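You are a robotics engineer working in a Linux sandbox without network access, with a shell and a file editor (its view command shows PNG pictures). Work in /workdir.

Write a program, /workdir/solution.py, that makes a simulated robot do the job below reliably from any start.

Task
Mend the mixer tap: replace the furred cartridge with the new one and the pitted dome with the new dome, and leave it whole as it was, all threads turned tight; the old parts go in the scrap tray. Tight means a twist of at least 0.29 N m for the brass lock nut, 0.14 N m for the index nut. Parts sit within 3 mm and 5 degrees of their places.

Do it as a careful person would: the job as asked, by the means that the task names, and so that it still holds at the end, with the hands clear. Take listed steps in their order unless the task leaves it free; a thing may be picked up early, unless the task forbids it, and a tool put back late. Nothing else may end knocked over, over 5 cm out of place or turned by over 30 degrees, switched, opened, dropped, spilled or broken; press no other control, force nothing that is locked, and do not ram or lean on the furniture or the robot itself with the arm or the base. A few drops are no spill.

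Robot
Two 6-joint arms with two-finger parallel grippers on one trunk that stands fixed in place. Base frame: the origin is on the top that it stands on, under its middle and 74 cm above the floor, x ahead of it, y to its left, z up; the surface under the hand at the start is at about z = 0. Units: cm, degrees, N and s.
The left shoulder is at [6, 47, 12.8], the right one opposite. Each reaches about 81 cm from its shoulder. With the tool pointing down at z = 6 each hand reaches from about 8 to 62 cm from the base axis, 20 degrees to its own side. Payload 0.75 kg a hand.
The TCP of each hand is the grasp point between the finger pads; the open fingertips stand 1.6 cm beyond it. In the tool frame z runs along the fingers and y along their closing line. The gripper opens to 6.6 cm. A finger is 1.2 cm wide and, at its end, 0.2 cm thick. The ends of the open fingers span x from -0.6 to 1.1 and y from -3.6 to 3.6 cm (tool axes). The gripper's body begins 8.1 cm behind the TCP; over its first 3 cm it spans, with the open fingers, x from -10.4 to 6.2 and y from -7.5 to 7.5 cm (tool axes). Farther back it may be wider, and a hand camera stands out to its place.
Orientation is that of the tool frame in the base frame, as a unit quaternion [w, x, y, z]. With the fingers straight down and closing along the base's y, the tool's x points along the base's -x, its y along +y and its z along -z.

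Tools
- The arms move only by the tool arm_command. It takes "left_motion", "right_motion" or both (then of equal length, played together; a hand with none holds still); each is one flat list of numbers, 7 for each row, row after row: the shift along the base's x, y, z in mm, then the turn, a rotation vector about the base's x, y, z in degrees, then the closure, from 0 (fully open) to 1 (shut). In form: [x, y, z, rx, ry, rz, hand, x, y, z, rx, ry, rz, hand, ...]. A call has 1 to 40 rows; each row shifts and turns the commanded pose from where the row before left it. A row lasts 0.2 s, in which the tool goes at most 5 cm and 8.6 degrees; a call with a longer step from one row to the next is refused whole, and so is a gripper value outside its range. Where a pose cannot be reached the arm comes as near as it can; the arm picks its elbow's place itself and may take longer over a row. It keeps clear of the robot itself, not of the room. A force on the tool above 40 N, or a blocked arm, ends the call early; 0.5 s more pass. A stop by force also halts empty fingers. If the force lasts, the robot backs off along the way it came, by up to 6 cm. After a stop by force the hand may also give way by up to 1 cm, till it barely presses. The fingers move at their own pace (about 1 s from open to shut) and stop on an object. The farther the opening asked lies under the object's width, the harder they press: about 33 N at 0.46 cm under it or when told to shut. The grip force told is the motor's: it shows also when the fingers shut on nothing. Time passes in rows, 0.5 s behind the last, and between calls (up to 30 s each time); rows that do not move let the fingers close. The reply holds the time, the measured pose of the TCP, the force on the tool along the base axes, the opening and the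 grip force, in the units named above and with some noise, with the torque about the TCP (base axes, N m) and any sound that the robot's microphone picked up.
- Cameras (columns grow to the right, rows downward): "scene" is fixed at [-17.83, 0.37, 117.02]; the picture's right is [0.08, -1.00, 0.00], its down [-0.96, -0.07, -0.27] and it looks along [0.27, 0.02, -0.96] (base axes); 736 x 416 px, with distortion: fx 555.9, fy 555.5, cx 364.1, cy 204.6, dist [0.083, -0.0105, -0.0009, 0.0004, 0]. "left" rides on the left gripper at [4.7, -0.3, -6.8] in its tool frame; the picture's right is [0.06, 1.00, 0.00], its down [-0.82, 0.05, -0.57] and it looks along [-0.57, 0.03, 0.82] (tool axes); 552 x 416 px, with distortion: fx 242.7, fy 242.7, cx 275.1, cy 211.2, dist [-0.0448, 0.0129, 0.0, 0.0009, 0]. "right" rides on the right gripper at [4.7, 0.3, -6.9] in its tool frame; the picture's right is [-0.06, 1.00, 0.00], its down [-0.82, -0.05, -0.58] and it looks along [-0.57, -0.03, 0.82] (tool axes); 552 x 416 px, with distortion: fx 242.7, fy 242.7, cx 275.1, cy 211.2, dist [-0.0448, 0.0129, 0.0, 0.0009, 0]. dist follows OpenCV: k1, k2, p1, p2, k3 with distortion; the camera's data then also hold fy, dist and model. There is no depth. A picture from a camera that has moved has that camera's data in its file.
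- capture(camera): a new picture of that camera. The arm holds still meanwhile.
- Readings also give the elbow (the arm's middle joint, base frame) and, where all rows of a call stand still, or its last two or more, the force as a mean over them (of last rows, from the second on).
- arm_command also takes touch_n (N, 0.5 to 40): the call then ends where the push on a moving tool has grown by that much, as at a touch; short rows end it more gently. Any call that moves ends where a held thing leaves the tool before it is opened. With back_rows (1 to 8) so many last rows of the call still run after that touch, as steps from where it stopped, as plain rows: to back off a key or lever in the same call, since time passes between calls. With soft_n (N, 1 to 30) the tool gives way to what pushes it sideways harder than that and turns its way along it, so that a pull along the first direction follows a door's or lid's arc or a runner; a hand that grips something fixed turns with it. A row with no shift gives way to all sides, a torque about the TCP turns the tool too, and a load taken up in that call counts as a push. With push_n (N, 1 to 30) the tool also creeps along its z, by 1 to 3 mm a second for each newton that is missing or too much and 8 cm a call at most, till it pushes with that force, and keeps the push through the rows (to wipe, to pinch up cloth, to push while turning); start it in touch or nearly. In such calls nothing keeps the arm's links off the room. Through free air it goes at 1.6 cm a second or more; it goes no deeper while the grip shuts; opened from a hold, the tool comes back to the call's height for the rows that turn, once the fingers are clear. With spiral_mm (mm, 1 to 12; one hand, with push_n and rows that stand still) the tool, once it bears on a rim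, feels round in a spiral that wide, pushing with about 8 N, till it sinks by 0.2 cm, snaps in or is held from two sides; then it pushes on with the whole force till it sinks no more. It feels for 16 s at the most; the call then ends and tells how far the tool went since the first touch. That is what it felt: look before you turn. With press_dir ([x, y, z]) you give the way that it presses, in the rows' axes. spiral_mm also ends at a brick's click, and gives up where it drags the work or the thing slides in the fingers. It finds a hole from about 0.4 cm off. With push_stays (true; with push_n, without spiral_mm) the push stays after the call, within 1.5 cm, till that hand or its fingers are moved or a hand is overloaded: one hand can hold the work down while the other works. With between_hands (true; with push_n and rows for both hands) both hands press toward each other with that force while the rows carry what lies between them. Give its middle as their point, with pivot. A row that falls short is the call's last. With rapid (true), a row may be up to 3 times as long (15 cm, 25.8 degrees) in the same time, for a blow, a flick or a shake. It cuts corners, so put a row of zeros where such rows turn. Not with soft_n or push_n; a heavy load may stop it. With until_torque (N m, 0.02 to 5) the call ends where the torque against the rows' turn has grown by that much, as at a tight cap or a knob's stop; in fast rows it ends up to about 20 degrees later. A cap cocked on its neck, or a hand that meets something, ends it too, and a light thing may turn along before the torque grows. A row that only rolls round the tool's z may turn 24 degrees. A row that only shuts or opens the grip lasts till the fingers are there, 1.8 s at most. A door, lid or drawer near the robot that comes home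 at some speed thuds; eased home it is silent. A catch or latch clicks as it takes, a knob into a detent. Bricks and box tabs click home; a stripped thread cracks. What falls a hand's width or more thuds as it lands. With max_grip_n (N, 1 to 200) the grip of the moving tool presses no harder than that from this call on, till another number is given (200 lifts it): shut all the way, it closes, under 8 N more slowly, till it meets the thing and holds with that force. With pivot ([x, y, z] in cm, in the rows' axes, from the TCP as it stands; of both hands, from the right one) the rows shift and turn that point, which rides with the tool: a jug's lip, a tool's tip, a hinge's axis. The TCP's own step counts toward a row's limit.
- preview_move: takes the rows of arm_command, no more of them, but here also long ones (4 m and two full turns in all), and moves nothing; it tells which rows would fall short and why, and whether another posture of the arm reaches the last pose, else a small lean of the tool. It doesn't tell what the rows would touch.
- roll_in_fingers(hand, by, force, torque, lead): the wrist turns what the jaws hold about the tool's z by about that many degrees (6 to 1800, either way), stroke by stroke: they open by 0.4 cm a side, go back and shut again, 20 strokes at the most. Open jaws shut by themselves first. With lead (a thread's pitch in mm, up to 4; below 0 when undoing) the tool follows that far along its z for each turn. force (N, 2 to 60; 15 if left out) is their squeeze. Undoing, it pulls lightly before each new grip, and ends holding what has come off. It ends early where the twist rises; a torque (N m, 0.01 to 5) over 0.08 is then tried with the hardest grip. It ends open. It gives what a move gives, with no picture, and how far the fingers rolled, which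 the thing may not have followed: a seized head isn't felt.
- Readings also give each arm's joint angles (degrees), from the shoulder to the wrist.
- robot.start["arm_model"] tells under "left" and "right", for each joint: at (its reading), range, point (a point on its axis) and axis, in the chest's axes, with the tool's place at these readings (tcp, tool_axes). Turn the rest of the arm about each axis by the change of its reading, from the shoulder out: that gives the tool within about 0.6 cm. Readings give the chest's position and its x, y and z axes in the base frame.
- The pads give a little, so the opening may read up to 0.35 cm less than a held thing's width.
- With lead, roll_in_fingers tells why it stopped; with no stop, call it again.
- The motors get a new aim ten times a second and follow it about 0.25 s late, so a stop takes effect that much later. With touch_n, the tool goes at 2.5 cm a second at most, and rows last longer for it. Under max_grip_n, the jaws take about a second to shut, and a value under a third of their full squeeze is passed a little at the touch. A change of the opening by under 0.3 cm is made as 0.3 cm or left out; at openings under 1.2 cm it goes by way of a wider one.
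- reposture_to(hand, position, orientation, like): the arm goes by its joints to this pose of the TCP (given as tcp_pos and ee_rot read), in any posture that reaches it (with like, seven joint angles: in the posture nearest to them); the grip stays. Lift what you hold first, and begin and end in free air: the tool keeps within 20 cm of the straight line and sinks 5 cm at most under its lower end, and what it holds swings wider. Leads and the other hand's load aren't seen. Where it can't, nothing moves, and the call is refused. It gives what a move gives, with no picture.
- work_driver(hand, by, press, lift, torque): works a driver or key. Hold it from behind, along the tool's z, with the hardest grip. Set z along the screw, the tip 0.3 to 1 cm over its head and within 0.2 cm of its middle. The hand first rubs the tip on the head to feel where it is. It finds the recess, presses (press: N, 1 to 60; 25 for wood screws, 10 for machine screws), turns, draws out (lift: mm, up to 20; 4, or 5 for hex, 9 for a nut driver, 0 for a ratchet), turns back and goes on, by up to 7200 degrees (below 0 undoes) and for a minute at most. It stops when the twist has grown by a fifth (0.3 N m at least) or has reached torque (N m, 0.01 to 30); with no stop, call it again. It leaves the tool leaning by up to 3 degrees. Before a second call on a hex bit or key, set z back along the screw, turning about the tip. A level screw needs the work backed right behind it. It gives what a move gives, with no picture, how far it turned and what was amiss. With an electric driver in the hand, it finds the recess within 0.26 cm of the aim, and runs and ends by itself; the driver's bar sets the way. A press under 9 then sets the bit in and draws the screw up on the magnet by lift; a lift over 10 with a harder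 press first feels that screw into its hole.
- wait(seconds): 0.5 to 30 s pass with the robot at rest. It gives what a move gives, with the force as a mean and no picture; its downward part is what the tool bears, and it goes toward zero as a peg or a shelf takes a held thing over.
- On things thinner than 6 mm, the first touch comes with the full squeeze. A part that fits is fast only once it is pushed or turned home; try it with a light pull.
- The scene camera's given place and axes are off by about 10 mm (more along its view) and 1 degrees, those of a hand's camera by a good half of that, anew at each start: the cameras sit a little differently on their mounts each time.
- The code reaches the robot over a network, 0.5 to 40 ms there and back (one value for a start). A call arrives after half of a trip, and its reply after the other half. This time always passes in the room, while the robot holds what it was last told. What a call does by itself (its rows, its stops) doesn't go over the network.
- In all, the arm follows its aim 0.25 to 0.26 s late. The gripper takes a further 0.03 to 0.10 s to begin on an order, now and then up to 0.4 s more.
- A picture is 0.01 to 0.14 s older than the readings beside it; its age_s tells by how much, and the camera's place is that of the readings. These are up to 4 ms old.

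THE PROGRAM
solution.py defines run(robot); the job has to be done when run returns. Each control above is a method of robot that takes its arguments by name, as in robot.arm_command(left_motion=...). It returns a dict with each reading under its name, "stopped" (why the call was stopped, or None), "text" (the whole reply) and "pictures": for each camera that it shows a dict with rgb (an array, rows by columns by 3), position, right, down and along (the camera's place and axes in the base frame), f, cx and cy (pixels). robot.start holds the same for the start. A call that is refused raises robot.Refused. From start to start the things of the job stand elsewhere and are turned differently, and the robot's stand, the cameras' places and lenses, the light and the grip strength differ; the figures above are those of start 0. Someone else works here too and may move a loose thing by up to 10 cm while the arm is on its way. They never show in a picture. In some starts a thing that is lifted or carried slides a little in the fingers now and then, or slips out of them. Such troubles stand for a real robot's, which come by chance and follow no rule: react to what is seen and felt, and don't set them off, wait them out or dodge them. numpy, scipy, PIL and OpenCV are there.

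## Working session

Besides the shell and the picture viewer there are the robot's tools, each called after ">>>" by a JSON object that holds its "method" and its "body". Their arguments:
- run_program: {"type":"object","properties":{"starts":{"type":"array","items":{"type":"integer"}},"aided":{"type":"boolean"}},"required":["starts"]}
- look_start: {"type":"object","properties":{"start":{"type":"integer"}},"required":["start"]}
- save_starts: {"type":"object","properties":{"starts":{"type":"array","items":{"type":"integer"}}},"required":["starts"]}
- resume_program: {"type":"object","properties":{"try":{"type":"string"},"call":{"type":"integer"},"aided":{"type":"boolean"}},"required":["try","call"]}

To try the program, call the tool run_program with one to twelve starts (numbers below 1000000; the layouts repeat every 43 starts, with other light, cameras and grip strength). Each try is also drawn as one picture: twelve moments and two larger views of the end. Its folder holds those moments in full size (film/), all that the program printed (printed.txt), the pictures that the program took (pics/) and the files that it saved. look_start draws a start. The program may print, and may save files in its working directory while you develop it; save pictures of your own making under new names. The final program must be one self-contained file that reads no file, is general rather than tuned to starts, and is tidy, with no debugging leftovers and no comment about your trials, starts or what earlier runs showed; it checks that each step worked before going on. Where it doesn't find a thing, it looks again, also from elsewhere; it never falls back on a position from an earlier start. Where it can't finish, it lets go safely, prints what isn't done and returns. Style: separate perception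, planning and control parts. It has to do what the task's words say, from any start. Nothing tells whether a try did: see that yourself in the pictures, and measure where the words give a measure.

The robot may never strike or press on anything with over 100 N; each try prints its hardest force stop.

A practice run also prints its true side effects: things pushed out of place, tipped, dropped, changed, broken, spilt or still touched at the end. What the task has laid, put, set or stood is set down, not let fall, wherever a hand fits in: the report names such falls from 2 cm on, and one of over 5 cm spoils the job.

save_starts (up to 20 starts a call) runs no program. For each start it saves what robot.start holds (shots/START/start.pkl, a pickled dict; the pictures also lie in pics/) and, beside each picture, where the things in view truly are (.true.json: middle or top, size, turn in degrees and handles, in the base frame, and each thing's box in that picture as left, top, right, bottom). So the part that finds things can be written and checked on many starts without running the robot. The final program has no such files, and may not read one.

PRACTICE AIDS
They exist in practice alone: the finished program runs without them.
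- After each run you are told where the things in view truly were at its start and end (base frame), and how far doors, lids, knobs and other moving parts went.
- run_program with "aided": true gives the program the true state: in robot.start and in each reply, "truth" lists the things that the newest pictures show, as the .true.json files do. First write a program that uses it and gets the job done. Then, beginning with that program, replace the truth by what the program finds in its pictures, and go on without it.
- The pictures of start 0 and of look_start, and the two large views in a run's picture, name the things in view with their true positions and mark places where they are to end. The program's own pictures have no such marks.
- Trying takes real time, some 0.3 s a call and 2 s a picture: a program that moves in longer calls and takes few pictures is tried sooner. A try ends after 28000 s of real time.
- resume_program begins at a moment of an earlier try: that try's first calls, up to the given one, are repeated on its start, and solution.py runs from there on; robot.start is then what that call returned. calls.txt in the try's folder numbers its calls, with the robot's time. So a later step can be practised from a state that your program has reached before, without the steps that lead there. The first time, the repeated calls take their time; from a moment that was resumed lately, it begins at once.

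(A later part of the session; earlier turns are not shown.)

>>> {"method": "run_program", "body": {"starts": [0,2,3,9,10,14,21,25], "aided": true}}

```text
start 0: the program ran to its end; ended at 1258 s after 748 calls; force stops 0; side effects: none; picture: runs/045_start0/film.png
truly, at the start (base frame, cm): new cartridge middle [7.4, -9.0, 5.0], turned -125.0 degrees; new dome middle [33.2, -14.1, 2.2], turned -94.0 degrees; tap lever middle [17.3, -2.0, 19.0], turned -150.0 degrees; index nut middle [19.0, -5.0, 20.5], turned -150.0 degrees; pitted dome middle [19.0, -5.0, 15.1], turned -150.0 degrees; mixer scrap top [26.5, -38.0, 0.4], turned -91.0 degrees; tap leaflet middle [41.9, 30.2, 13.3], turned -86.0 degrees; scrap tray middle [26.5, -38.0, 1.3], turned -91.0 degrees; large float middle [0.0, -29.0, 1.3], turned -79.0 degrees
truly, at the end (base frame, cm): new cartridge middle [7.4, -9.0, 5.0], turned -125.0 degrees; new dome middle [33.2, -14.1, 2.2], turned -94.0 degrees; tap lever middle [27.8, 22.3, 1.7], turned 121.0 degrees; index nut middle [15.9, -23.8, 0.8], turned -78.0 degrees; furred cartridge middle [19.0, -5.0, 15.6], turned -150.0 degrees; pitted dome middle [19.0, -5.0, 15.1], turned -150.0 degrees; mixer scrap top [26.5, -38.0, 0.4], turned -91.0 degrees; tap leaflet middle [41.9, 30.2, 13.3], turned -86.0 degrees; scrap tray middle [26.5, -38.0, 1.3], turned -91.0 degrees; easing oil cap middle [61.0, -63.0, 15.2], turned -103.0 degrees; tap grease lid middle [59.0, -50.0, 4.2], turned -86.0 degrees
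The part left the fingers; trying again.
The lever is not to be seen; trying again.
The lever is not to be seen; trying again.
The lever is not to be seen; trying again.
Stopped: the lever is not to be seen. Not done: taking off the lever, scrapping the pitted dome, taking off the lock nut.

start 2: the program ran to its end; ended at 1808 s after 1187 calls; force stops 0; side effects: none; picture: runs/045_start2/film.png
truly, at the start (base frame, cm): new cartridge middle [11.9, 0.1, 5.0], turned -48.0 degrees; new dome middle [20.5, -13.2, 2.2], turned -108.0 degrees; tap lever middle [22.3, 3.0, 19.0], turned -150.0 degrees; index nut middle [24.0, 0.0, 20.5], turned -150.0 degrees; pitted dome middle [24.0, 0.0, 15.1], turned -150.0 degrees; mixer scrap top [32.3, -31.6, 0.4], turned -84.0 degrees; tap leaflet middle [42.8, 39.8, 13.3], turned -92.0 degrees; scrap tray middle [32.3, -31.6, 1.3], turned -84.0 degrees; large float middle [5.0, -24.0, 1.3], turned -79.0 degrees
truly, at the end (base frame, cm): new cartridge middle [11.9, 0.1, 5.0], turned -48.0 degrees; new dome middle [20.5, -13.2, 2.2], turned -108.0 degrees; brass lock nut middle [8.5, -11.9, 1.7], turned -130.0 degrees; tap lever middle [49.2, -27.9, 1.7], turned 152.0 degrees; index nut middle [34.5, -15.9, 0.8], turned -99.0 degrees; furred cartridge middle [24.0, 0.0, 15.6], turned -150.0 degrees; pitted dome middle [34.6, -33.4, 2.6], turned -106.0 degrees; mixer scrap top [32.3, -31.6, 0.4], turned -84.0 degrees; tap leaflet middle [42.8, 39.8, 13.3], turned -92.0 degrees; scrap tray middle [32.3, -31.6, 1.3], turned -84.0 degrees; easing oil cap middle [66.0, -58.0, 15.2], turned -103.0 degrees
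Test drop; trying again.
Test drop; trying again.
The fingers don't hold the pitted dome; trying again.
Test drop; trying again.
The fingers don't hold the lock nut; trying again.
The tap is mended.

start 3: the program ran to its end; ended at 1581 s after 1062 calls; force stops 0; side effects: none; picture: runs/045_start3/film.png
truly, at the start (base frame, cm): new cartridge middle [9.5, -6.8, 5.0], turned 159.0 degrees; new dome middle [29.1, -22.3, 2.2], turned -59.0 degrees; tap lever middle [17.3, -2.0, 19.0], turned -150.0 degrees; index nut middle [19.0, -5.0, 20.5], turned -150.0 degrees; pitted dome middle [19.0, -5.0, 15.1], turned -150.0 degrees; mixer scrap top [26.9, -38.0, 0.4], turned -81.0 degrees; scrap tray middle [26.9, -38.0, 1.3], turned -81.0 degrees; tap leaflet middle [45.7, 16.8, 13.3], turned -91.0 degrees; large float middle [0.0, -29.0, 1.3], turned -79.0 degrees
truly, at the end (base frame, cm): new cartridge middle [9.5, -6.8, 5.0], turned 159.0 degrees; new dome middle [29.1, -22.3, 2.2], turned -59.0 degrees; brass lock nut middle [7.0, -19.0, 1.7], turned 64.0 degrees; tap lever middle [45.4, -20.3, 1.7], turned 87.0 degrees; index nut middle [16.0, -23.0, 0.8], turned -76.0 degrees; furred cartridge middle [19.0, -5.0, 15.6], turned -150.0 degrees; pitted dome middle [29.2, -39.8, 2.6], turned -99.0 degrees; mixer scrap top [26.9, -38.0, 0.4], turned -81.0 degrees; scrap tray middle [26.9, -38.0, 1.3], turned -81.0 degrees; easing oil cap middle [61.0, -63.0, 15.2], turned -103.0 degrees; tap grease lid middle [59.0, -50.0, 4.2], turned -86.0 degrees; tap leaflet middle [45.7, 16.8, 13.3], turned -91.0 degrees; tap grease tub middle [59.0, -50.0, 2.4], turned -86.0 degrees
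Test drop; trying again.
Test drop; trying again.
The fingers don't hold the pitted dome; trying again.
Test drop; trying again.
The fingers don't hold the lock nut; trying again.
The tap is mended.

start 9: the program ran to its end; ended at 1574 s after 1082 calls; force stops 0; side effects: none; picture: runs/045_start9/film.png
truly, at the start (base frame, cm): new cartridge middle [31.4, -18.4, 5.0], turned 126.0 degrees; new dome middle [49.3, -12.5, 2.2], turned -105.0 degrees; tap lever middle [32.3, -2.0, 19.0], turned -150.0 degrees; index nut middle [34.0, -5.0, 20.5], turned -150.0 degrees; pitted dome middle [34.0, -5.0, 15.1], turned -150.0 degrees; mixer scrap top [37.2, -37.9, 0.4], turned -97.0 degrees; scrap tray middle [37.2, -37.9, 1.3], turned -97.0 degrees; large float middle [15.0, -29.0, 1.3], turned -79.0 degrees
truly, at the end (base frame, cm): new cartridge middle [31.4, -18.4, 5.0], turned 126.0 degrees; new dome middle [49.3, -12.5, 2.2], turned -105.0 degrees; brass lock nut middle [43.0, -22.5, 1.7], turned 128.0 degrees; tap lever middle [14.0, -15.3, 1.7], turned -122.0 degrees; index nut middle [19.1, -7.1, 0.8], turned -174.0 degrees; furred cartridge middle [34.0, -5.0, 15.6], turned -150.0 degrees; pitted dome middle [38.9, -40.4, 2.6], turned 63.0 degrees; mixer scrap top [37.2, -37.9, 0.4], turned -97.0 degrees; scrap tray middle [37.2, -37.9, 1.3], turned -97.0 degrees; large float middle [15.0, -29.0, 1.3], turned -79.0 degrees
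Test drop; trying again.
Test drop; trying again.
The fingers don't hold the pitted dome; trying again.
Test drop; trying again.
The fingers don't hold the lock nut; trying again.
The tap is mended.

start 10: the program ran to its end; ended at 577 s after 382 calls; force stops 0; side effects: none; picture: runs/045_start10/film.png
truly, at the start (base frame, cm): new cartridge middle [8.9, 1.1, 5.0], turned -3.0 degrees; new dome middle [41.7, 0.2, 2.2], turned -53.0 degrees; tap lever middle [22.3, 3.0, 19.0], turned -150.0 degrees; index nut middle [24.0, 0.0, 20.5], turned -150.0 degrees; pitted dome middle [24.0, 0.0, 15.1], turned -150.0 degrees; mixer scrap top [32.0, -29.2, 0.4], turned -96.0 degrees; tap leaflet middle [51.2, 36.6, 13.3], turned -93.0 degrees; scrap tray middle [32.0, -29.2, 1.3], turned -96.0 degrees; large float middle [5.0, -24.0, 1.3], turned -79.0 degrees
truly, at the end (base frame, cm): new cartridge middle [8.9, 1.1, 5.0], turned -3.0 degrees; new dome middle [41.7, 0.2, 2.2], turned -53.0 degrees; tap lever middle [44.5, -28.6, 1.2], turned -144.0 degrees; index nut middle [9.9, -11.7, 0.8], turned -77.0 degrees; furred cartridge middle [24.0, 0.0, 15.6], turned -150.0 degrees; pitted dome middle [24.0, 0.0, 15.1], turned -150.0 degrees; mixer scrap top [31.7, -31.4, 0.4], turned -106.0 degrees; tap leaflet middle [51.2, 36.6, 13.3], turned -93.0 degrees; scrap tray middle [31.7, -31.4, 1.3], turned -106.0 degrees; easing oil cap middle [66.0, -58.0, 15.2], turned -103.0 degrees
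The part left the fingers; trying again.
The lever has fallen over and can't be stood up; trying again.
The lever has fallen over and can't be stood up; trying again.
The lever has fallen over and can't be stood up; trying again.
Stopped: the lever has fallen over and can't be stood up. Not done: taking off the lever, scrapping the pitted dome, taking off the lock nut.

start 14: the program ran to its end; ended at 2100 s after 1339 calls; force stops 0; side effects: none; picture: runs/045_start14/film.png
truly, at the start (base frame, cm): new cartridge middle [14.6, -12.4, 5.0], turned -102.0 degrees; new dome middle [12.6, 8.3, 2.2], turned -101.0 degrees; tap lever middle [22.3, 3.0, 19.0], turned -150.0 degrees; index nut middle [24.0, 0.0, 20.5], turned -150.0 degrees; pitted dome middle [24.0, 0.0, 15.1], turned -150.0 degrees; mixer scrap top [30.5, -32.7, 0.4], turned -111.0 degrees; scrap tray middle [30.5, -32.7, 1.3], turned -111.0 degrees; tap leaflet middle [48.5, 27.0, 13.3], turned -89.0 degrees; large float middle [5.0, -24.0, 1.3], turned -79.0 degrees
truly, at the end (base frame, cm): new cartridge middle [14.6, -12.4, 5.0], turned -102.0 degrees; new dome middle [12.6, 8.3, 2.2], turned -101.0 degrees; brass lock nut middle [18.1, -23.8, 1.7], turned -158.0 degrees; tap lever middle [44.0, -18.1, 1.7], turned 164.0 degrees; index nut middle [34.0, -16.4, 0.8], turned 142.0 degrees; furred cartridge middle [24.0, 0.1, 15.6], turned -150.0 degrees; pitted dome middle [31.0, -36.9, 2.6], turned 148.0 degrees; mixer scrap top [30.0, -33.7, 0.4], turned -116.0 degrees; tap leaflet middle [48.5, 27.0, 13.3], turned -89.0 degrees; scrap tray middle [30.0, -33.7, 1.3], turned -116.0 degrees; easing oil cap middle [66.0, -58.0, 15.2], turned -103.0 degrees
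Test drop; trying again.
Test drop; trying again.
The pitted dome is not to be seen; trying again.
The fingers don't hold the pitted dome; trying again.
Test drop; trying again.
The fingers don't hold the lock nut; trying again.
The tap is mended.

start 21: the program ran to its end; ended at 1750 s after 1150 calls; force stops 0; side effects: none; picture: runs/045_start21/film.png
truly, at the start (base frame, cm): new cartridge middle [12.1, -9.5, 5.0], turned 47.0 degrees; new dome middle [40.0, -20.4, 2.2], turned 126.0 degrees; tap lever middle [22.3, -2.0, 19.0], turned -150.0 degrees; index nut middle [24.0, -5.0, 20.5], turned -150.0 degrees; pitted dome middle [24.0, -5.0, 15.1], turned -150.0 degrees; mixer scrap top [25.2, -36.2, 0.4], turned -107.0 degrees; scrap tray middle [25.2, -36.2, 1.3], turned -107.0 degrees; tap leaflet middle [52.3, 24.0, 13.3], turned -84.0 degrees; large float middle [5.0, -29.0, 1.3], turned -79.0 degrees
truly, at the end (base frame, cm): new cartridge middle [12.1, -9.5, 5.0], turned 47.0 degrees; new dome middle [40.0, -20.4, 2.2], turned 126.0 degrees; brass lock nut middle [29.1, -22.0, 1.7], turned 150.0 degrees; tap lever middle [45.4, -34.3, 1.7], turned 71.0 degrees; index nut middle [15.1, -20.9, 0.8], turned -69.0 degrees; furred cartridge middle [24.0, -5.0, 15.6], turned -150.0 degrees; pitted dome middle [26.8, -38.8, 2.6], turned 29.0 degrees; mixer scrap top [25.2, -36.2, 0.4], turned -107.0 degrees; scrap tray middle [25.2, -36.2, 1.3], turned -107.0 degrees; tap leaflet middle [52.3, 24.0, 13.3], turned -84.0 degrees; easing oil cap middle [66.0, -63.0, 15.2], turned -103.0 degrees
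Test drop; trying again.
Test drop; trying again.
The fingers don't hold the pitted dome; trying again.
The pitted dome is not where it was; trying again.
Test drop; trying again.
The tap is mended.

start 25: the program ran to its end; ended at 1604 s after 1078 calls; force stops 0; side effects: none; picture: runs/045_start25/film.png
truly, at the start (base frame, cm): new cartridge middle [11.3, -9.9, 5.0], turned -4.0 degrees; new dome middle [32.3, -18.5, 2.2], turned -163.0 degrees; tap lever middle [27.3, -2.0, 19.0], turned -150.0 degrees; index nut middle [29.0, -5.0, 20.5], turned -150.0 degrees; pitted dome middle [29.0, -5.0, 15.1], turned -150.0 degrees; mixer scrap top [28.8, -33.1, 0.4], turned -5.0 degrees; scrap tray middle [28.8, -33.1, 1.3], turned -5.0 degrees; large float middle [10.0, -29.0, 1.3], turned -79.0 degrees; tap leaflet middle [55.8, 25.7, 13.3], turned -91.0 degrees
truly, at the end (base frame, cm): new cartridge middle [11.3, -9.9, 5.0], turned -4.0 degrees; new dome middle [32.3, -18.5, 2.2], turned -163.0 degrees; brass lock nut middle [17.2, -19.7, 1.7], turned 154.0 degrees; tap lever middle [48.5, -35.1, 1.7], turned 68.0 degrees; index nut middle [44.2, -22.8, 0.8], turned -105.0 degrees; furred cartridge middle [29.0, -5.0, 15.6], turned -150.0 degrees; pitted dome middle [30.8, -35.5, 2.6], turned -133.0 degrees; mixer scrap top [28.8, -33.1, 0.4], turned -5.0 degrees; scrap tray middle [28.8, -33.1, 1.3], turned -5.0 degrees; tap leaflet middle [55.8, 25.7, 13.3], turned -91.0 degrees; large float middle [10.0, -29.0, 1.3], turned -79.0 degrees
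Test drop; trying again.
Test drop; trying again.
The fingers don't hold the pitted dome; trying again.
Test drop; trying again.
The fingers don't hold the lock nut; trying again.
The tap is mended.
```

```bash
cd /workdir; ls runs | tail -20; cd dev; wc -l p*.py; cat G; cat dev.sh; cat mk.sh
```

```text
043_start20
043_start23
043_start36
043_start7
044_start0
044_start10
044_start14
044_start2
044_start21
044_start25
044_start3
044_start9
045_start0
045_start10
045_start14
045_start2
045_start21
045_start25
045_start3
045_start9
   259 p0_geometry.py
   585 p1_see.py
   362 p2_plan.py
   233 p3_arm.py
   412 p4_hand.py
   412 p5_job.py
    18 pv.py
    14 pz.py
  2295 total
#!/bin/bash
# G n pattern : grep the last n logs
for d in $(ls -d /workdir/runs/* | tail -$1); do echo "== $(basename $d)"; grep -E "$2" $d/log.txt | cut -c1-${3:-260}; done
#!/bin/bash
cd /workdir/dev; cat p0_geometry.py p1_see.py p2_plan.py p3_arm.py p4_hand.py p5_job.py x_dev.py > ../solution.py; [ -n "$1" ] && echo "$1" >> ../solution.py; python3 -m py_compile ../solution.py; python3 -m pyflakes ../solution.py 2>/dev/null | head
#!/bin/bash
cd /workdir/dev; cat "$@" > ../solution.py; python3 -m py_compile ../solution.py
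```

```bash
cd /workdir/dev; cat p5_job.py
```

```text
# ======================================================================================
# The job
# ======================================================================================


class Job:
    TRIES = 5

    def __init__(self, robot):
        self.robot, self.bench = robot, Bench()
        self.right, self.left = Hand(robot, "right", self.bench), Hand(robot, "left", self.bench)
        self.hand = self.right

    def steps(self):
        return [("finding the tap", self.survey),
                ("taking off the index nut", lambda: self.remove(INDEX_NUT)),
                ("taking off the lever", lambda: self.remove(LEVER)),
                ("scrapping the pitted dome", lambda: self.discard(OLD_DOME)),
                ("taking off the lock nut", lambda: self.remove(LOCK_NUT)),
                ("scrapping the furred cartridge", lambda: self.discard(OLD_CARTRIDGE)),
                ("fitting the new cartridge", lambda: self.install(NEW_CARTRIDGE)),
                ("tightening the lock nut", lambda: self.install(LOCK_NUT)),
                ("fitting the new dome", lambda: self.install(NEW_DOME)),
                ("fitting the lever", lambda: self.install(LEVER)),
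                ("tightening the index nut", lambda: self.install(INDEX_NUT)),
                ("checking the scrap tray", self.check_scrap)]

    # --- finding things ---

    def survey(self):
        bench, hand = self.bench, self.right
        if abs(self.left.pose.p[1]) < 38:
            self.left.retreat()
        hand.wake()
        views = []
        for pose in survey_poses(hand.model):
            hand.glide(pose)
            views.append(hand.look())
        middle = standing((28, 0, OLD_DOME.seat))
        domes = [seen for view in views for seen in find(view, OLD_DOME.shape, middle, 24.0, 3.0, count=3)]
        for dome in sorted(domes, key=lambda seen: -seen.score)[:4]:
            close_views = hand.calibrate(standing(at_height(dome.pose.p, 0)), 20.0, INDEX_NUT.shape, INDEX_NUT.seat)
            if close_views:
                break
        else:
            raise Trouble("the tap is not to be seen")
        views += close_views
        self.square_up(views)
        bench.tap = hand.calibration.tap_pose()
        lever = spin(close_views, LEVER.shape, standing(at_height(hand.tap, LEVER.seat)))
        lever = refine(close_views, LEVER.shape, lever, lever, [0.05, 0.05, 0.1, 0, 0, 5])
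        bench.lever_heading = heading(lever.R[:, 0])
        for view in views:
            bench.note(view)
        bench.tray = find_tray(views, hand.chain.shoulder + [20, 17, 0], 32.0)
        for part in (NEW_CARTRIDGE, NEW_DOME):
            seen = max((seen for view in views for seen in self.candidates(view, part)), key=lambda seen: seen.score, default=None)
            if seen:
                bench.loose[part] = seen.pose
            else:
                self.locate(part)

    def square_up(self, views):
        """Turn the calibrated frame so that the foot of the robot's mast lies where it belongs."""
        hand = self.right
        for view in views:
            view.camera = hand.model.camera(view.joints)
        feet = [seen.pose.p for view in views for seen in find(view, MAST_FOOT, standing(MAST_PLACE), 4.0, 0.2, count=1)
                if seen.score > 0.2]
        if feet:
            foot = np.median(feet, 0)
            hand.calibration.swing(heading(MAST_PLACE - hand.chain.shoulder) - heading(foot - hand.chain.shoulder))
        for view in views:
            view.camera = hand.model.camera(view.joints)

    def candidates(self, view, part, near=None, reach=45.0):
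        """Sightings of a loose part that don't coincide with anything else that is known."""
        others = cKDTree(self.bench.things(without=part)[:, :2])
        near = standing(self.bench.ground(self.bench.tap.p + [0, -15, 0] if near is None else near))
        return [seen for seen in find(view, part.shape, near, reach, 0.2)
                if seen.score > Hand.SURE and others.query(seen.pose.p[:2])[0] > 0.5 * part.shape.radius]

    def wider_views(self):
        hand = self.hand
        for pose in survey_poses(hand.model):
            hand.go(pose)
            yield hand.look()
        for turned, side in itertools.product((0, 70, -70), range(0, 360, 90)):
            yield hand.look_at(self.bench.tap.p + level(side + 45) * 13, turned)
        picture = self.robot.capture(camera="scene")["pictures"]["scene"]
        yield View(picture["rgb"], Lens(picture), given_pose(picture))

    def confirm(self, part, near, reach):
        for turned in (0, 70, -70):
            view = self.hand.look_at(near, turned)
            for seen in self.candidates(view, part, near, reach) if view else ():
                return seen.pose
        return None

    def seek_standing(self, part, last):
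        """The pose of a part that stands near `last` or anywhere else; or None."""
        place = self.confirm(part, last.p, 14.0) if last else None
        for view in filter(None, self.wider_views()) if place is None else ():
            for seen in self.candidates(view, part)[:2]:
                place = self.confirm(part, seen.pose.p, 4.0)
                if place:
                    return place
        return place

    def covered_spots(self, part, last):
        """Spots that used to be vacant and are not now: first those around `last`, then farther out."""
        bench, tried = self.bench, []
        near = bench.ground(middle_of(part, last) if last else bench.tap.p)
        for middle in [near] + [near + level(side) * 18 for side in range(0, 360, 90)]:
            views, vacant = self.hand.look_round(middle, (0, 70, -70)), bench.vacant(part, middle)
            spots = find_covered(views, vacant, part.shape.radius) if views and len(vacant) else []
            for spot in sorted(map(bench.ground, spots), key=lambda spot: np.linalg.norm(spot - near))[:4]:
                if all(np.linalg.norm(spot - other) > 1.5 for other in tried):
                    tried.append(spot)
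                    yield spot
        place = self.seek_standing(part, last)
        if place:
            yield bench.ground(place.p)

    def seek_fallen(self, part, last):
        """The pose of a part that may have come to rest any way up, from close views; or None."""
        for spot in self.covered_spots(part, last):
            views = self.hand.look_round(spot, (-100, 0, 100), part.shape.height + 6.0)
            place = find_fallen(views, part.shape, spot) if len(views) > 1 else None
            if place and self.bench.room_for(part, middle_of(part, place)) > 0.9:
                return place
        return None

    def locate(self, part):
        """Where the loose part is now."""
        last = self.bench.loose.get(part)
        place = None if part in self.bench.fallen else self.seek_standing(part, last)
        place = place or self.seek_fallen(part, last)
        if place is None:
            raise Trouble(f"the {part.name} is not to be seen")
        self.bench.loose[part] = place
        return place

    def locate_tray(self):
        """Find the tray anew; what stands in it has moved with it."""
        bench, last = self.bench, self.bench.tray
        inside = [part for part, pose in bench.loose.items() if bench.in_tray(pose.p)]
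        views = self.hand.look_round(last.p, (30, -30)) if last else []
        tray = find_tray(views, last.p, 20.0) if views else None
        wider = filter(None, self.wider_views())
        while tray is None:
            views.append(next(wider, None))
            if views[-1] is None:
                raise Trouble("the scrap tray is not to be seen")
            tray = find_tray(views, self.right.chain.shoulder + [20, 17, 0], 36.0)
        bench.tray = tray
        for part in inside:
            bench.loose[part] = bench.loose[part].shifted(tray.p - last.p)

    # --- moving parts ---

    def use(self, hand):
        """Work with this hand from now on, the other one out of its way."""
        if hand is not self.hand:
            self.hand.retreat()
            self.hand = hand
        if not hand.calibrated:
            hand.wake()
            top = self.bench.mounted[-1] if self.bench.mounted else None
            if not hand.calibrate(self.bench.tap, 0.3, top.shape if top else TAP_BODY, top.seat if top else 0.0):
                raise Trouble(f"the {hand.side} hand doesn't find the tap")

    def plan_pick(self, hand, part, place):
        """The best grasp of a loose part with which this hand can also bring it to the tap."""
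        outward = heading(self.bench.tap.p - hand.chain.shoulder)
        at_tap = at_height(self.bench.tap.p + level(outward) * (2.5 if hand is self.left else 0.0), self.bench.top + part.grip)
        pitches = [pitch for pitch in (0, 10, -10, 20, -20, 30, -30, 40)
                   if hand.model.joints_for(hand_pose(at_tap, outward + (150 if pitch < 0 else 0), pitch)) is not None]
        yaws = np.arange(0, 360, 15)
        if part is LEVER:
            yaws = heading(place.R[:, 0]) + np.array([0, 25, -25, 155, -155])
        poses = [hand_pose(place.p + UP * part.grip, yaw, pitch) for yaw in yaws for pitch in pitches]
        return choose_grasp(hand.model, self.bench.obstacles(part), poses, part.opening, self.bench.top + 1.0)

    def stand_up(self, part):
        """Find the loose part and, if it has fallen over, tip it up by quarter turns; returns its pose."""
        hand = self.hand
        for _ in range(self.TRIES):
            place = self.locate(part)
            if not leans(place):
                return place
            obstacles = self.bench.obstacles(part)
            grasps = tipping_grasps(hand.model, obstacles, part, place)
            if grasps and part is LEVER:
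                hand.turn_over(place, *grasps)
                continue
            grasp = (grasps[0] if grasps else fallen_grasp(hand.model, obstacles, part, place, MOVING)
                     or end_grasp(hand.model, obstacles, part, place))
            if grasp is None:
                break
            hand.grip(part, place, grasp)
            hand.carry(part)
            self.park()
        raise Trouble(f"the {part.name} has fallen over and can't be stood up")

    def pick(self, part):
        """Find the loose part and take it, with the right hand unless the left has much more room."""
        self.use(self.right)
        place = self.stand_up(part)
        hand, grasp = self.right, self.plan_pick(self.right, part, place)
        if grasp is None or grasp.room < 1.0:
            other = self.plan_pick(self.left, part, place)
            if other and (grasp is None or other.room > grasp.room + 0.7):
                hand = self.left
        self.use(hand)
        if hand is self.left:
            place = self.locate(part)
            grasp = self.plan_pick(hand, part, place)
        if grasp is None or grasp.room < 0:
            raise Trouble(f"the fingers can't get at the {part.name}")
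        hand.grip(part, place, grasp.pose)
        hand.carry(part)

    def detach(self, part):
        """Take the topmost part off the tap; returns False if it isn't there."""
        self.use(self.right)
        hand = self.hand
        yaw = hand.outward
        if part in THREADS:
            yaw = hand.stroke_yaw(-1)
        elif part is LEVER:
            yaw = self.bench.lever_heading + (180 if abs(wrap(self.bench.lever_heading - yaw)) > 150 else 0)
        place = hand.grip_on_tap(part, yaw)
        if place is None:
            self.bench.take_off(part)
            self.bench.lose(part, hand.tap)
            return False
        if part in THREADS and not leans(place):
            hand.unscrew(part)
        elif not hand.rises(max(1.5, TAP_BODY.height + 0.3 - hand.foot[2]), 30.0):
            raise Trouble(f"the {part.name} doesn't come off")
        hand.carry(part)
        return True

    def fetch(self, part):
        if not (part in self.bench.mounted and self.detach(part)):
            self.pick(part)

    def plan_put(self, spot, turned=None, least_room=-np.inf):
        """The roomiest pose of the held part on `spot`, with this heading if one is given; or None.

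        A part that can't be brought upright yet is laid so that it can be tipped up next."""
        hand, part, obstacles = self.hand, self.hand.part, self.bench.obstacles()
        places = resting_poses(part, hand.hold, spot, range(0, 360, 15) if turned is None else [turned])
        poses = [hand.placing(place) for place in places
                 if place.R[2, 2] > 0.5 or tipping_grasps(hand.model, obstacles, part, place)]
        grasp = choose_grasp(hand.model, obstacles, poses, min(MAX_OPENING, part.width + 1.2), 3.5)
        return grasp.pose @ hand.hold if grasp and grasp.room > least_room else None

    def park(self):
        """Set the held part down on a bare spot."""
        hand, part, unfit = self.hand, self.hand.part, []
        for _ in range(2 * self.TRIES):
            for spot in self.bench.parking_spots(part, hand.chain.shoulder, unfit):
                place = self.plan_put(spot.p, heading(spot.R[:, 0]) if part is LEVER else None, least_room=0.3)
                view = hand.look_at(spot.p) if place else None
                if view and spot_is_bare(view, part.shape, spot):
                    hand.set_down(place)
                    return
                unfit.append(spot.p)
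        raise Trouble(f"there is no room to put the {part.name} down")

    def scrap(self):
        """Set the held part down in the scrap tray."""
        bench, part = self.bench, self.hand.part
        self.locate_tray()
        place = self.plan_put(bench.tray_spot(part))
        if place is None:
            raise Trouble(f"the hand can't bring the {part.name} into the tray")
        self.hand.set_down(place)
        if not bench.in_tray(bench.loose[part].p, 0.7 * part.shape.radius):
            raise Trouble(f"the {part.name} is not in the tray")

    def scrapped(self, part):
        """Whether the part is seen in the scrap tray."""
        if part in self.bench.mounted:
            return False
        self.use(self.right)
        self.locate_tray()
        return self.bench.in_tray(middle_of(part, self.locate(part)))

    def mount(self, part):
        """Bring the held part onto the tap and make it fast."""
        hand, bench = self.hand, self.bench
        self.right.heard, self.left.heard = [], []
        place = self.plan_put(at_height(hand.tap, part.seat), bench.lever_heading if part is LEVER else None)
        if place is None or leans(place):
            raise Trouble(f"the hand can't bring the {part.name} onto the tap")
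        hand.lower_onto_tap(place.R)
        bench.put_on(part, hand.foot[2])
        hand.release(part.opening)
        if part in THREADS:
            self.tighten(part)
        seated = self.sits(part)
        if part in PUSHES and not seated:
            self.use(self.right)
            self.hand.push_home(part)
            seated = self.sits(part)
        if not seated:
            raise Trouble(f"the {part.name} doesn't sit in its place")

    def tighten(self, part):
        """Grip the nut that rests on its thread squarely, and screw it on."""
        self.hand.rise_from(part)
        self.use(self.right)
        place = self.hand.grip_on_tap(part, self.hand.stroke_yaw(1))
        if place is None or leans(place) or place.p[2] > FITTINGS[part].deep + 0.3:
            raise Trouble(f"the {part.name} doesn't rest on its thread")
        twist = self.hand.screw_on(part)
        self.bench.proud = 0.0
        print(f"The {part.name} is tightened to about {twist:.2f} N m.")

    def sits(self, part):
        """Whether the part that has just been fitted is seen in its place; the lever must have snapped in, too."""
        hand, bench = self.hand, self.bench
        hand.rise_from(part)
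        seen = hand.see_on_tap(part)
        if seen is None or leans(seen):
            raise Trouble(f"the {part.name} doesn't stand upright on the tap")
        rise = seen.p[2] - part.seat
        bench.proud = rise if rise > 0.28 else 0.0
        if part is LEVER and abs(wrap(heading(seen.R[:, 0]) - bench.lever_heading)) > 3.0:
            raise Trouble("the lever doesn't point the way it did")
        return not bench.proud and (part is not LEVER or "snap" in hand.heard)

    # --- steps, each tried again after a mishap ---

    def remove(self, part):
        self.persist(part, self.park)

    def discard(self, part):
        self.persist(part, self.scrap, done=self.scrapped)

    def install(self, part):
        self.persist(part, lambda: self.mount(part))

    def check_scrap(self):
        for part in (OLD_DOME, OLD_CARTRIDGE):
            self.discard(part)

    def persist(self, part, finish, done=None):
        """Unless it is `done` with, take the part from wherever it is and `finish` with it."""
        for attempt in range(1, self.TRIES + 1):
            try:
                if attempt > 1:
                    self.free_hand()
                if attempt > 2 and part in self.bench.loose:
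                    self.bench.fallen.add(part)
                if not (done and done(part)):
                    self.fetch(part)
                    finish()
                return
            except Trouble as trouble:
                self.note_loss(part)
                if attempt == self.TRIES:
                    raise
                print(f"{str(trouble).capitalize()}; trying again.")

    def note_loss(self, part):
        """A part that has left the fingers is sought below them: on the tap, if that is there."""
        hand, bench = self.hand, self.bench
        if hand.part and not hand.held:
            if np.linalg.norm((hand.foot - hand.tap)[:2]) < 3:
                bench.put_on(hand.part, hand.foot[2])
            else:
                bench.lose(hand.part, hand.foot)
            hand.part = None
        if part in bench.mounted:
            bench.proud = Bench.MOST_PROUD

    def free_hand(self):
        """Put down what the hand holds, or let go of what it grips, and rise."""
        hand = self.hand
        if hand.part:
            self.park()
        else:
            hand.let_go()
        above = Pose(at_height(hand.pose.p, max(hand.pose.p[2], hand.carry_height)), hand.pose.R)
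        hand.go(hand.model.reaching(above) or above)

    def stand_clear(self):
        for move in (self.free_hand, self.hand.let_go, self.hand.retreat):
            try:
                move()
            except Trouble as trouble:
                print(f"In bringing the hand clear: {trouble}.")


def run(robot):
    job = Job(robot)
    steps = job.steps()
    try:
        while steps:
            steps[0][1]()
            steps.pop(0)
    except (Trouble, robot.Refused) as trouble:
        print(f"Stopped: {trouble}. Not done: {', '.join(name for name, _ in steps)}.")
    job.stand_clear()
    if not steps:
        print("The tap is mended.")
```

```bash
cd /workdir/dev; cat p4_hand.py
```

```text
class Hand(Arm):
    """An arm with its camera: it looks, carries parts, and works on the tap."""

    GRIP_FORCE = 30.0
    HOVER = 3.5
    STROKE = 235.0
    SURE, LIKELY = 0.28, 0.18

    def __init__(self, robot, side, bench):
        super().__init__(robot, side, ArmModel(robot.start, side))
        self.bench, self.calibration = bench, Calibration(self.model)
        self.calibrated = False
        self.part, self.hold = None, None

    # --- looking ---

    def picture(self):
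        self.rest(2)
        return self.robot.capture(camera=self.side)["pictures"][self.side]["rgb"]

    def look(self, past_load=True):
        rgb = self.picture()
        covered = finger_shadows(self.model.lens, self.model.mount(), self.width)
        if self.part and past_load:
            points = self.model.mount().to_local(surface(self.part.shape, self.hold) * [1.1, 1.1, 1])
            covered.append(cv2.convexHull(self.model.lens.project(points).astype(np.float32))[:, 0])
        view = View(rgb, self.model.lens, self.model.camera(self.q), covered, self.q)
        if self.calibrated and past_load and view.camera.p[2] > 20:
            self.bench.note(view)
        return view

    def look_at(self, target, turned=0.0, height=None):
        """A picture of `target`, the camera `turned` from outward: from above, or aslant from this height."""
        obstacles = self.bench.hazards(target) if height else self.bench.obstacles()
        sides = [0.0]
        if self.part:  # look past the held part, on a side that it leaves free
            across = surface(self.part.shape, self.hold)[:, 1]
            sides = [side for side in (14.0, -14.0) if side * (across.max() + across.min()) > -14.0]
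        pose = viewpoint(self.model, obstacles, target, heading(target - self.chain.shoulder) + turned,
                         20 if height else 0, height or max(self.carry_height, 24.0), sides)
        if pose is None or self.way_to(pose) is None:
            return None
        self.go(pose)
        return self.look()

    def look_round(self, target, turns, height=None):
        return list(filter(None, (self.look_at(target, turned, height) for turned in turns)))

    def measure(self, part, near, reach):
        """The pose of a part that stands on the level of `near`, in a new picture; or None."""
        sightings = find(self.look(), part.shape, near, reach, count=3, guesses=[near])
        return sightings[0].pose if sightings[0].score > self.LIKELY else None

    def see_on_tap(self, part):
        """The pose of the tap's topmost part, or None. One picture will do only where the part shows
        near its seat and is expected there; else it is seen from three sides."""
        seat, rise, views = self.bench.seat(part, self.tap), Bench.MOST_PROUD + 0.5, []
        for turned in (None, 70, -70):
            if turned is not None:
                self.go(self.over_tap(max(self.pose.p[2], self.bench.top + 2.6), self.outward + turned))
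            views.append(self.look())
            if self.bench.proud < 1.0:
                sighting = find_on_tap(views[-1], part.shape, seat, rise)
                if sighting.score > self.SURE and sighting.pose.p[2] < part.seat + 0.8:
                    return sighting.pose
        sighting = find_leaning(views, part.shape, seat, rise)
        return sighting.pose if sighting.score > self.SURE else None

    def inspect(self):
        """Measure how the held part sits in the fingers; returns whether it shows there."""
        closing = self.pose.R[:, 1]
        ahead = unit(np.cross(closing, UP))
        frame = Pose(self.pose.p, np.c_[ahead, closing, np.cross(ahead, closing)])
        view = self.look(past_load=False)
        view.camera = frame.inverse() @ view.camera
        sighting = find_held(view, self.part.shape, frame.inverse() @ self.pose @ self.hold)
        if sighting.score > self.SURE:
            self.hold = self.pose.inverse() @ frame @ sighting.pose
        return sighting.score > self.SURE

    # --- calibrating ---

    def wake(self):
        """Open the hand at a safe height and find out how its camera sits."""
        self.anchor()
        self.open()
        for pose in survey_poses(self.model)[-2:] + [rest_pose(self.model)]:
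            self.glide(pose)
            if self.calibration.fit_fingers(self.picture(), self.width) > 0.6:
                return
        raise Trouble("the fingers don't show in the hand's camera")

    def _views_of_tap(self, stations):
        views = []
        for back, z, turned, pitch in stations:
            point = at_height(self.tap, z) - level(self.outward) * back
            pose = self.model.reaching(hand_pose(point, self.outward + turned, pitch), Chain.BENT_ELBOW)
            if pose is not None:
                self.go(pose)
                views.append(self.look())
        return views

    def calibrate(self, guess, spread, shape, height):
        """Calibrate the arm on the tap, whose topmost part has this shape; returns the pictures, or None."""
        fit = self.calibration
        fit.marks, self.model.errors[:6] = [], 0.0
        fit.expect_tap(guess, spread, 10.0)
        views = self._views_of_tap([(14, 30, 0, 20), (9, 29, 0, 5), (5, 29, 45, 0), (5, 29, -45, 0)])
        fit.fit_tap(views, shape, height, reach=6.0, screws=0)
        if len(fit.marks) < 2:
            return None
        if LEVER in self.bench.mounted and self.bench.tap is None:
            lever = spin(views, LEVER.shape, standing(at_height(self.tap, LEVER.seat)))
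            fit.expect_tap(standing(self.tap, heading(lever.R[:, 0]) - SPOUT_HEADING), spread, 10.0)
        fit.fit_tap(views, shape, height, reach=2.0, screws=14)
        fit.fit_tap(views, shape, height, reach=1.5, screws=6)
        views += self._views_of_tap([(1, 25, -110, 0), (0, 25, -55, 0), (0, 25, 0, 0), (0, 25, 55, 0), (1, 25, 110, 0),
                                     (12, 24.5, 0, 25)])
        for reach, screws in ((1.5, 9), (0.8, 3)):
            fit.fit_tap(views, shape, height, reach, screws)
        self.calibrated = fit.quality() >= 14
        return views if self.calibrated else None

    @property
    def tap(self):
        """The foot of the tap's axis, as this hand has measured it."""
        return self.calibration.tap_pose().p

    @property
    def outward(self):
        """The heading from the shoulder to the tap."""
        return heading(self.tap - self.chain.shoulder)

    # --- moving about ---

    @property
    def foot(self):
        """The held part's foot."""
        return self.pose.to_world(self.hold.p)

    @property
    def carry_height(self):
        return self.bench.top + 1.6 + (np.linalg.norm(self.hold.p) if self.part else 1.6)

    def way_to(self, goal):
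        return route(self.model, self.q, goal, self.carry_height, self.width, self.bench.obstacles())

    def go(self, goal):
        """Rise, cross and come down to `goal`."""
        vias = self.way_to(goal)
        if vias is None:
            raise Trouble("a pose is out of reach")
        for pose, step in ((vias[0], 2.0), *((via, 3.0) for via in vias[1:]), (goal, 1.5)):
            if self.astray(pose) and not self.glide(pose, step):
                raise Trouble("the arm was stopped on its way")
            if not self.anchored:
                self.anchor()

    def astray(self, pose):
        return np.linalg.norm(self.error(pose)) > 0.4 or np.linalg.norm(rotvec_of(pose.R @ self.pose.R.T)) > 2

    def retreat(self):
        if not self.anchored and self.pose.p[2] > self.carry_height:
            self.anchor()
        self.go(rest_pose(self.model))

    def placing(self, place, rise=0.0):
        """The pose of the hand at which the held part is so far above `place`."""
        return place.shifted(UP * rise) @ self.hold.inverse()

    # --- picking up and setting down ---

    def grip(self, part, place, grasp):
        """Come down on the part at `place`, aiming by the camera if it stands, and shut the fingers."""
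        self.open(part.opening)
        self.go(self.hover_over(grasp))
        floor = place.p[2]
        for _ in range(0 if leans(place) else 3):
            seen = self.measure(part, Pose(at_height(place.p, floor), place.R), 3.0)
            if seen is None or np.linalg.norm((seen.p - place.p)[:2]) > 1.8 or seen.R[:, 0] @ place.R[:, 0] < 0.98:
                raise Trouble(f"the {part.name} is not where it was")
            shift, place = seen.p - place.p, seen
            grasp = grasp.shifted(shift)
            if np.linalg.norm(shift[:2]) < 0.25:
                break
            self.settle(self.hover_over(grasp), within=0.08)
        self._come_down(part, place, grasp)
        self.shut_on(part, part.shape.height if by_ends(self.hold) else part.width)

    def grip_on_tap(self, part, yaw):
        """Grip the tap's topmost part, with this yaw unless it leans; returns its pose, or None if it isn't there."""
        self.open(part.opening)
        self.go(self.over_tap(max(part.seat + part.grip + 3.0, self.bench.top + 2.0), yaw))
        place = self.see_on_tap(part)
        if place is None:
            return None
        if leans(place):
            grasp = leaning_grasp(self.model, part, place)
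        else:
            rise = place.p[2] - part.seat
            grasp = self.on_axis(part.seat + part.grip + (rise if rise > 0.25 else 0.0), yaw)
            place = standing(grasp.p - UP * part.grip, heading(place.R[:, 0]))
        if np.linalg.norm(rotvec_of(grasp.R @ self.pose.R.T)) > 10:
            self.go(self.hover_over(grasp))
        self._come_down(part, place, grasp)
        if self.close(self.GRIP_FORCE) < 1.0:
            self.rise_from(part)
            return None
        self.check_grip(part, part.width)
        return place

    def _come_down(self, part, place, grasp):
        self.settle(self.hover_over(grasp), within=0.08)
        if self.slide(grasp, 4.0, step=0.7) > 0.5:
            raise Trouble(f"something is in the way of the fingers at the {part.name}")
        self.settle(grasp, within=0.06)
        self.hold = self.pose.inverse() @ place

    def hover_over(self, grasp):
        poses = [grasp.shifted(UP * rise) for rise in (self.HOVER, 3.0, 2.5, 2.0)]
        return next((pose for pose in poses if self.model.joints_for(pose) is not None), poses[-1])

    def shut_on(self, part, width):
        self.close(self.GRIP_FORCE)
        self.check_grip(part, width)

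    def check_grip(self, part, width):
        if abs(self.width - width) > 0.3:
            raise Trouble(f"the fingers don't hold the {part.name}")
        self.held = self.width

    def carry(self, part):
        """The gripped part is free: lift it a little and see how it sits."""
        self.part = part
        self.bench.loose.pop(part, None)
        self.bench.fallen.discard(part)
        if part in self.bench.mounted:
            self.bench.take_off(part)
            rise = self.bench.top + 0.8 - self.foot[2]
        else:
            rise = 4.0
        self.glide(self.model.reaching(self.pose.shifted(UP * max(rise, 0.3))) or self.pose, step=0.6)
        self.inspect()

    def release(self, width):
        self.relax()
        self.part = None
        self.open(min(width, MAX_OPENING))

    def let_go(self):
        """Lower whatever the fingers hold until it rests, and open them."""
        if self.held:
            self.slide(self.pose.shifted(-UP * (self.foot[2] + 1.0 if self.part else 2.0)), 3.0, step=0.4)
        self.release(max(self.width + 1.2, 4.0))

    def set_down(self, place):
        """Lower the held part until it rests at `place`, let go and see that it stands."""
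        part, bench = self.part, self.bench
        self.go(self.placing(place, 3.5))
        self.inspect()
        self.settle(self.placing(place, 1.2), self.hold.p, within=0.12)
        self.slide(self.placing(place, -1.0), 3.0, step=0.2)
        if self.foot[2] - place.p[2] > 1.6:
            raise Trouble(f"the {part.name} meets something before it stands")
        place = bench.loose[part] = Pose(at_height(self.foot, place.p[2]), place.R)
        bench.fallen.add(part)
        self.release(self.width + (0.7 if by_ends(self.hold) else 1.2))
        self.glide(self.pose.shifted((-self.pose.R[:, 2] if by_ends(self.hold) else UP) * self.HOVER), step=0.8)
        if not leans(place):
            seen = self.measure(part, place, 2.0)
            if seen is None:
                raise Trouble(f"the {part.name} doesn't stand where it was put")
            bench.loose[part] = Pose(at_height(seen.p, place.p[2]), seen.R)
            bench.fallen.discard(part)

    def turn_over(self, place, first, last):
        """Turn over the lever, which lies on its back: roll the hand till the bar hangs down, stand the bar on its
        tip, and swing the hub down about that, so that it swivels between the pads."""
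        swing = lever_swing(place, last)
        self.grip(LEVER, place, first)
        self.glide(first.shifted(UP * (LEVER_LENGTH + 2.0)), step=1.0)
        self.glide(swing[0].shifted(UP * 2.0), step=1.0)
        self.slide(swing[0].shifted(-UP), 3.0)
        for pose in swing[1:]:
            self.lean(pose, 4.0)
        self.slide(self.pose.shifted(-UP), 3.0)
        self.release(LEVER.opening)
        self.glide(self.pose.shifted(UP * self.HOVER), step=0.8)

    # --- working on the tap ---

    def on_axis(self, z, yaw):
        return hand_pose(at_height(self.tap, z), yaw)

    def over_tap(self, z, yaw):
        pose = self.model.reaching(self.on_axis(z, yaw), Chain.BENT_ELBOW)
        if pose is None:
            raise Trouble("the tap is out of reach")
        return pose

    def stroke_yaw(self, way):
        """The yaw from which a full stroke can be turned: `way` is 1 to tighten and -1 to undo."""
        return self.outward + way * self.STROKE / 2

    def rises(self, travel, force):
        """Pull the gripped part straight up; returns whether it comes along by `travel`."""
        return self.slide(self.pose.shifted(UP * travel), force, step=0.35) < 0.3

    def _grip_again(self, part, z, way):
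        """Let go of the nut, turn back for a new stroke and grip it at the height z."""
        self.release(part.width + 1.1)
        goal = self.on_axis(z, self.stroke_yaw(way))
        self.roll(self.model.joints_for(goal)[5] - self.q[5])
        self.settle(goal, within=0.06)
        self.shut_on(part, part.width)

    def unscrew(self, part):
        """Undo the gripped nut under a steady light pull, so that it rises as soon as it is free."""
        thread = THREADS[part]
        for stroke in range(1, int(thread.turns * 360 / self.STROKE) + 7):
            free = self.pose.p[2] + 0.25
            self.lean(self.pose.shifted(UP * 0.35), -4.0)
            for _ in range(5):
                if self.pose.p[2] < free:
                    self.roll(-self.STROKE / 5)
            self.press(UP * 0.3)
            if self.pose.p[2] > free and self.rises(0.9, 7.0):
                return
            risen = min(stroke * self.STROKE / 360, thread.turns) * thread.pitch
            self._grip_again(part, part.seat + part.grip + risen, -1)
        raise Trouble(f"the {part.name} doesn't come off its thread")

    def lower_onto_tap(self, attitude):
        """Lower the held part along the tap's axis until it rests, feeling round where it catches."""
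        def over(offset, z):
            return self.placing(Pose(at_height(self.tap + offset, z), attitude))

        fitting = FITTINGS[self.part]
        force = fitting.force if abs(upright_pitch(self.hold)) < 12 else min(fitting.force, 8.0)
        above = over(0, max(fitting.entry, self.bench.top) + 1.3)
        self.go(self.model.reaching(above) or above)
        start = max(fitting.entry, self.bench.top) + 0.5
        offsets = [0, 0] + [level(a) * r for r, step in ((0.15, 90), (0.3, 60)) for a in range(0, 360, step)]
        for offset in offsets:
            if not self.inspect() or self.hold.inverse().p[2] < self.part.grip - 0.7:
                raise Trouble(f"the {self.part.name} doesn't sit right in the fingers")
            for z in sorted({min(start, max(self.foot[2], fitting.entry + 0.5)), fitting.entry + 0.5}, reverse=True):
                if self.model.joints_for(over(offset, z)) is not None:
                    self.settle(over(offset, z), self.hold.p, within=0.04 if z < fitting.entry + 0.6 else 0.15)
            self.slide(over(offset, fitting.entry - 0.8), min(force, 6.0), step=0.2)
            if self.foot[2] < fitting.entry - 0.2:
                self.slide(over(0, self.part.seat - 0.5), force, step=0.3)
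                if self.foot[2] < fitting.deep and np.linalg.norm((self.foot - self.tap)[:2]) < 0.7:
                    return
            self.slide(over(offset, fitting.entry + 0.5), 25.0, step=0.4)
        raise Trouble(f"the {self.part.name} doesn't go onto the tap")

    def _tighten(self, thread, running, step):
        """One stroke. Returns how far it turned and, once the nut is tight, the twist beyond the `running` one."""
        turned, firm = 0.0, []
        while turned < self.STROKE - 1:
            angle = min(3.0 if firm else step, self.STROKE - turned)
            self.roll(angle)
            turned += angle
            if self.twist - np.median(running) < 0.65 * thread.tight:
                firm = []
                running.append(self.twist)
                continue
            firm.append(self.steady_twist() - np.median(running))
            slipping = len(firm) >= 6 and np.mean(firm[-3:]) < np.mean(firm[-6:-3]) + 0.005
            if firm[-1] > 1.6 * thread.tight or (slipping and np.mean(firm[-4:]) > 1.15 * thread.tight):
                return turned, max(firm)
        return turned, None

    def screw_on(self, part):
        """Turn the gripped nut, which rests on its thread, until it is tight; returns the twist it took."""
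        thread, total, running = THREADS[part], 0.0, [0.1] * 3
        while total < (thread.turns + 4) * 360:
            self.lean(self.pose, 1.5)
            early = total + self.STROKE < 0.66 * thread.turns * 360
            turned, twist = self._tighten(thread, running, 40.0 if early else 10.0)
            total += turned
            if twist is not None:
                self.roll(-1.0)
                self.release(part.opening)
                if total < 0.55 * thread.turns * 360:
                    raise Trouble(f"the {part.name} jams on its thread")
                return twist
            self._grip_again(part, part.seat + part.grip + 0.15, 1)
        raise Trouble(f"the {part.name} doesn't get tight")

    def rise_from(self, part):
        """Take the open fingers straight up from the tap's topmost part."""
        self.open(part.opening)
        above = Pose(at_height(self.pose.p, part.seat + self.bench.proud + part.grip + 3.0), self.pose.R)
        self.glide(self.model.reaching(above) or above, step=0.8)

    def push_home(self, part):
        """Press on a face of the tap's topmost part with both fingertips, till it snaps in or goes no farther."""
        near = np.linalg.norm((self.pose.p - self.tap)[:2]) < 3 and abs(self.q[5]) < 150
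        yaw = yaw_of(self.pose) if near else self.outward
        seated = self.on_axis(part.seat + PUSHES[part].face + 1.6, yaw)
        above = seated.shifted(UP * (self.bench.proud + 1.5))
        self.go(above.shifted(UP * 0.5))
        self.open(PUSHES[part].opening)
        self.settle(above, within=0.06)
        self.slide(seated.shifted(-UP * 0.6), 28.0, step=0.25, until="snap")
        self.relax()
        self.glide(self.pose.shifted(UP * 2.0), step=0.8)
        self.bench.proud = 0.0
```

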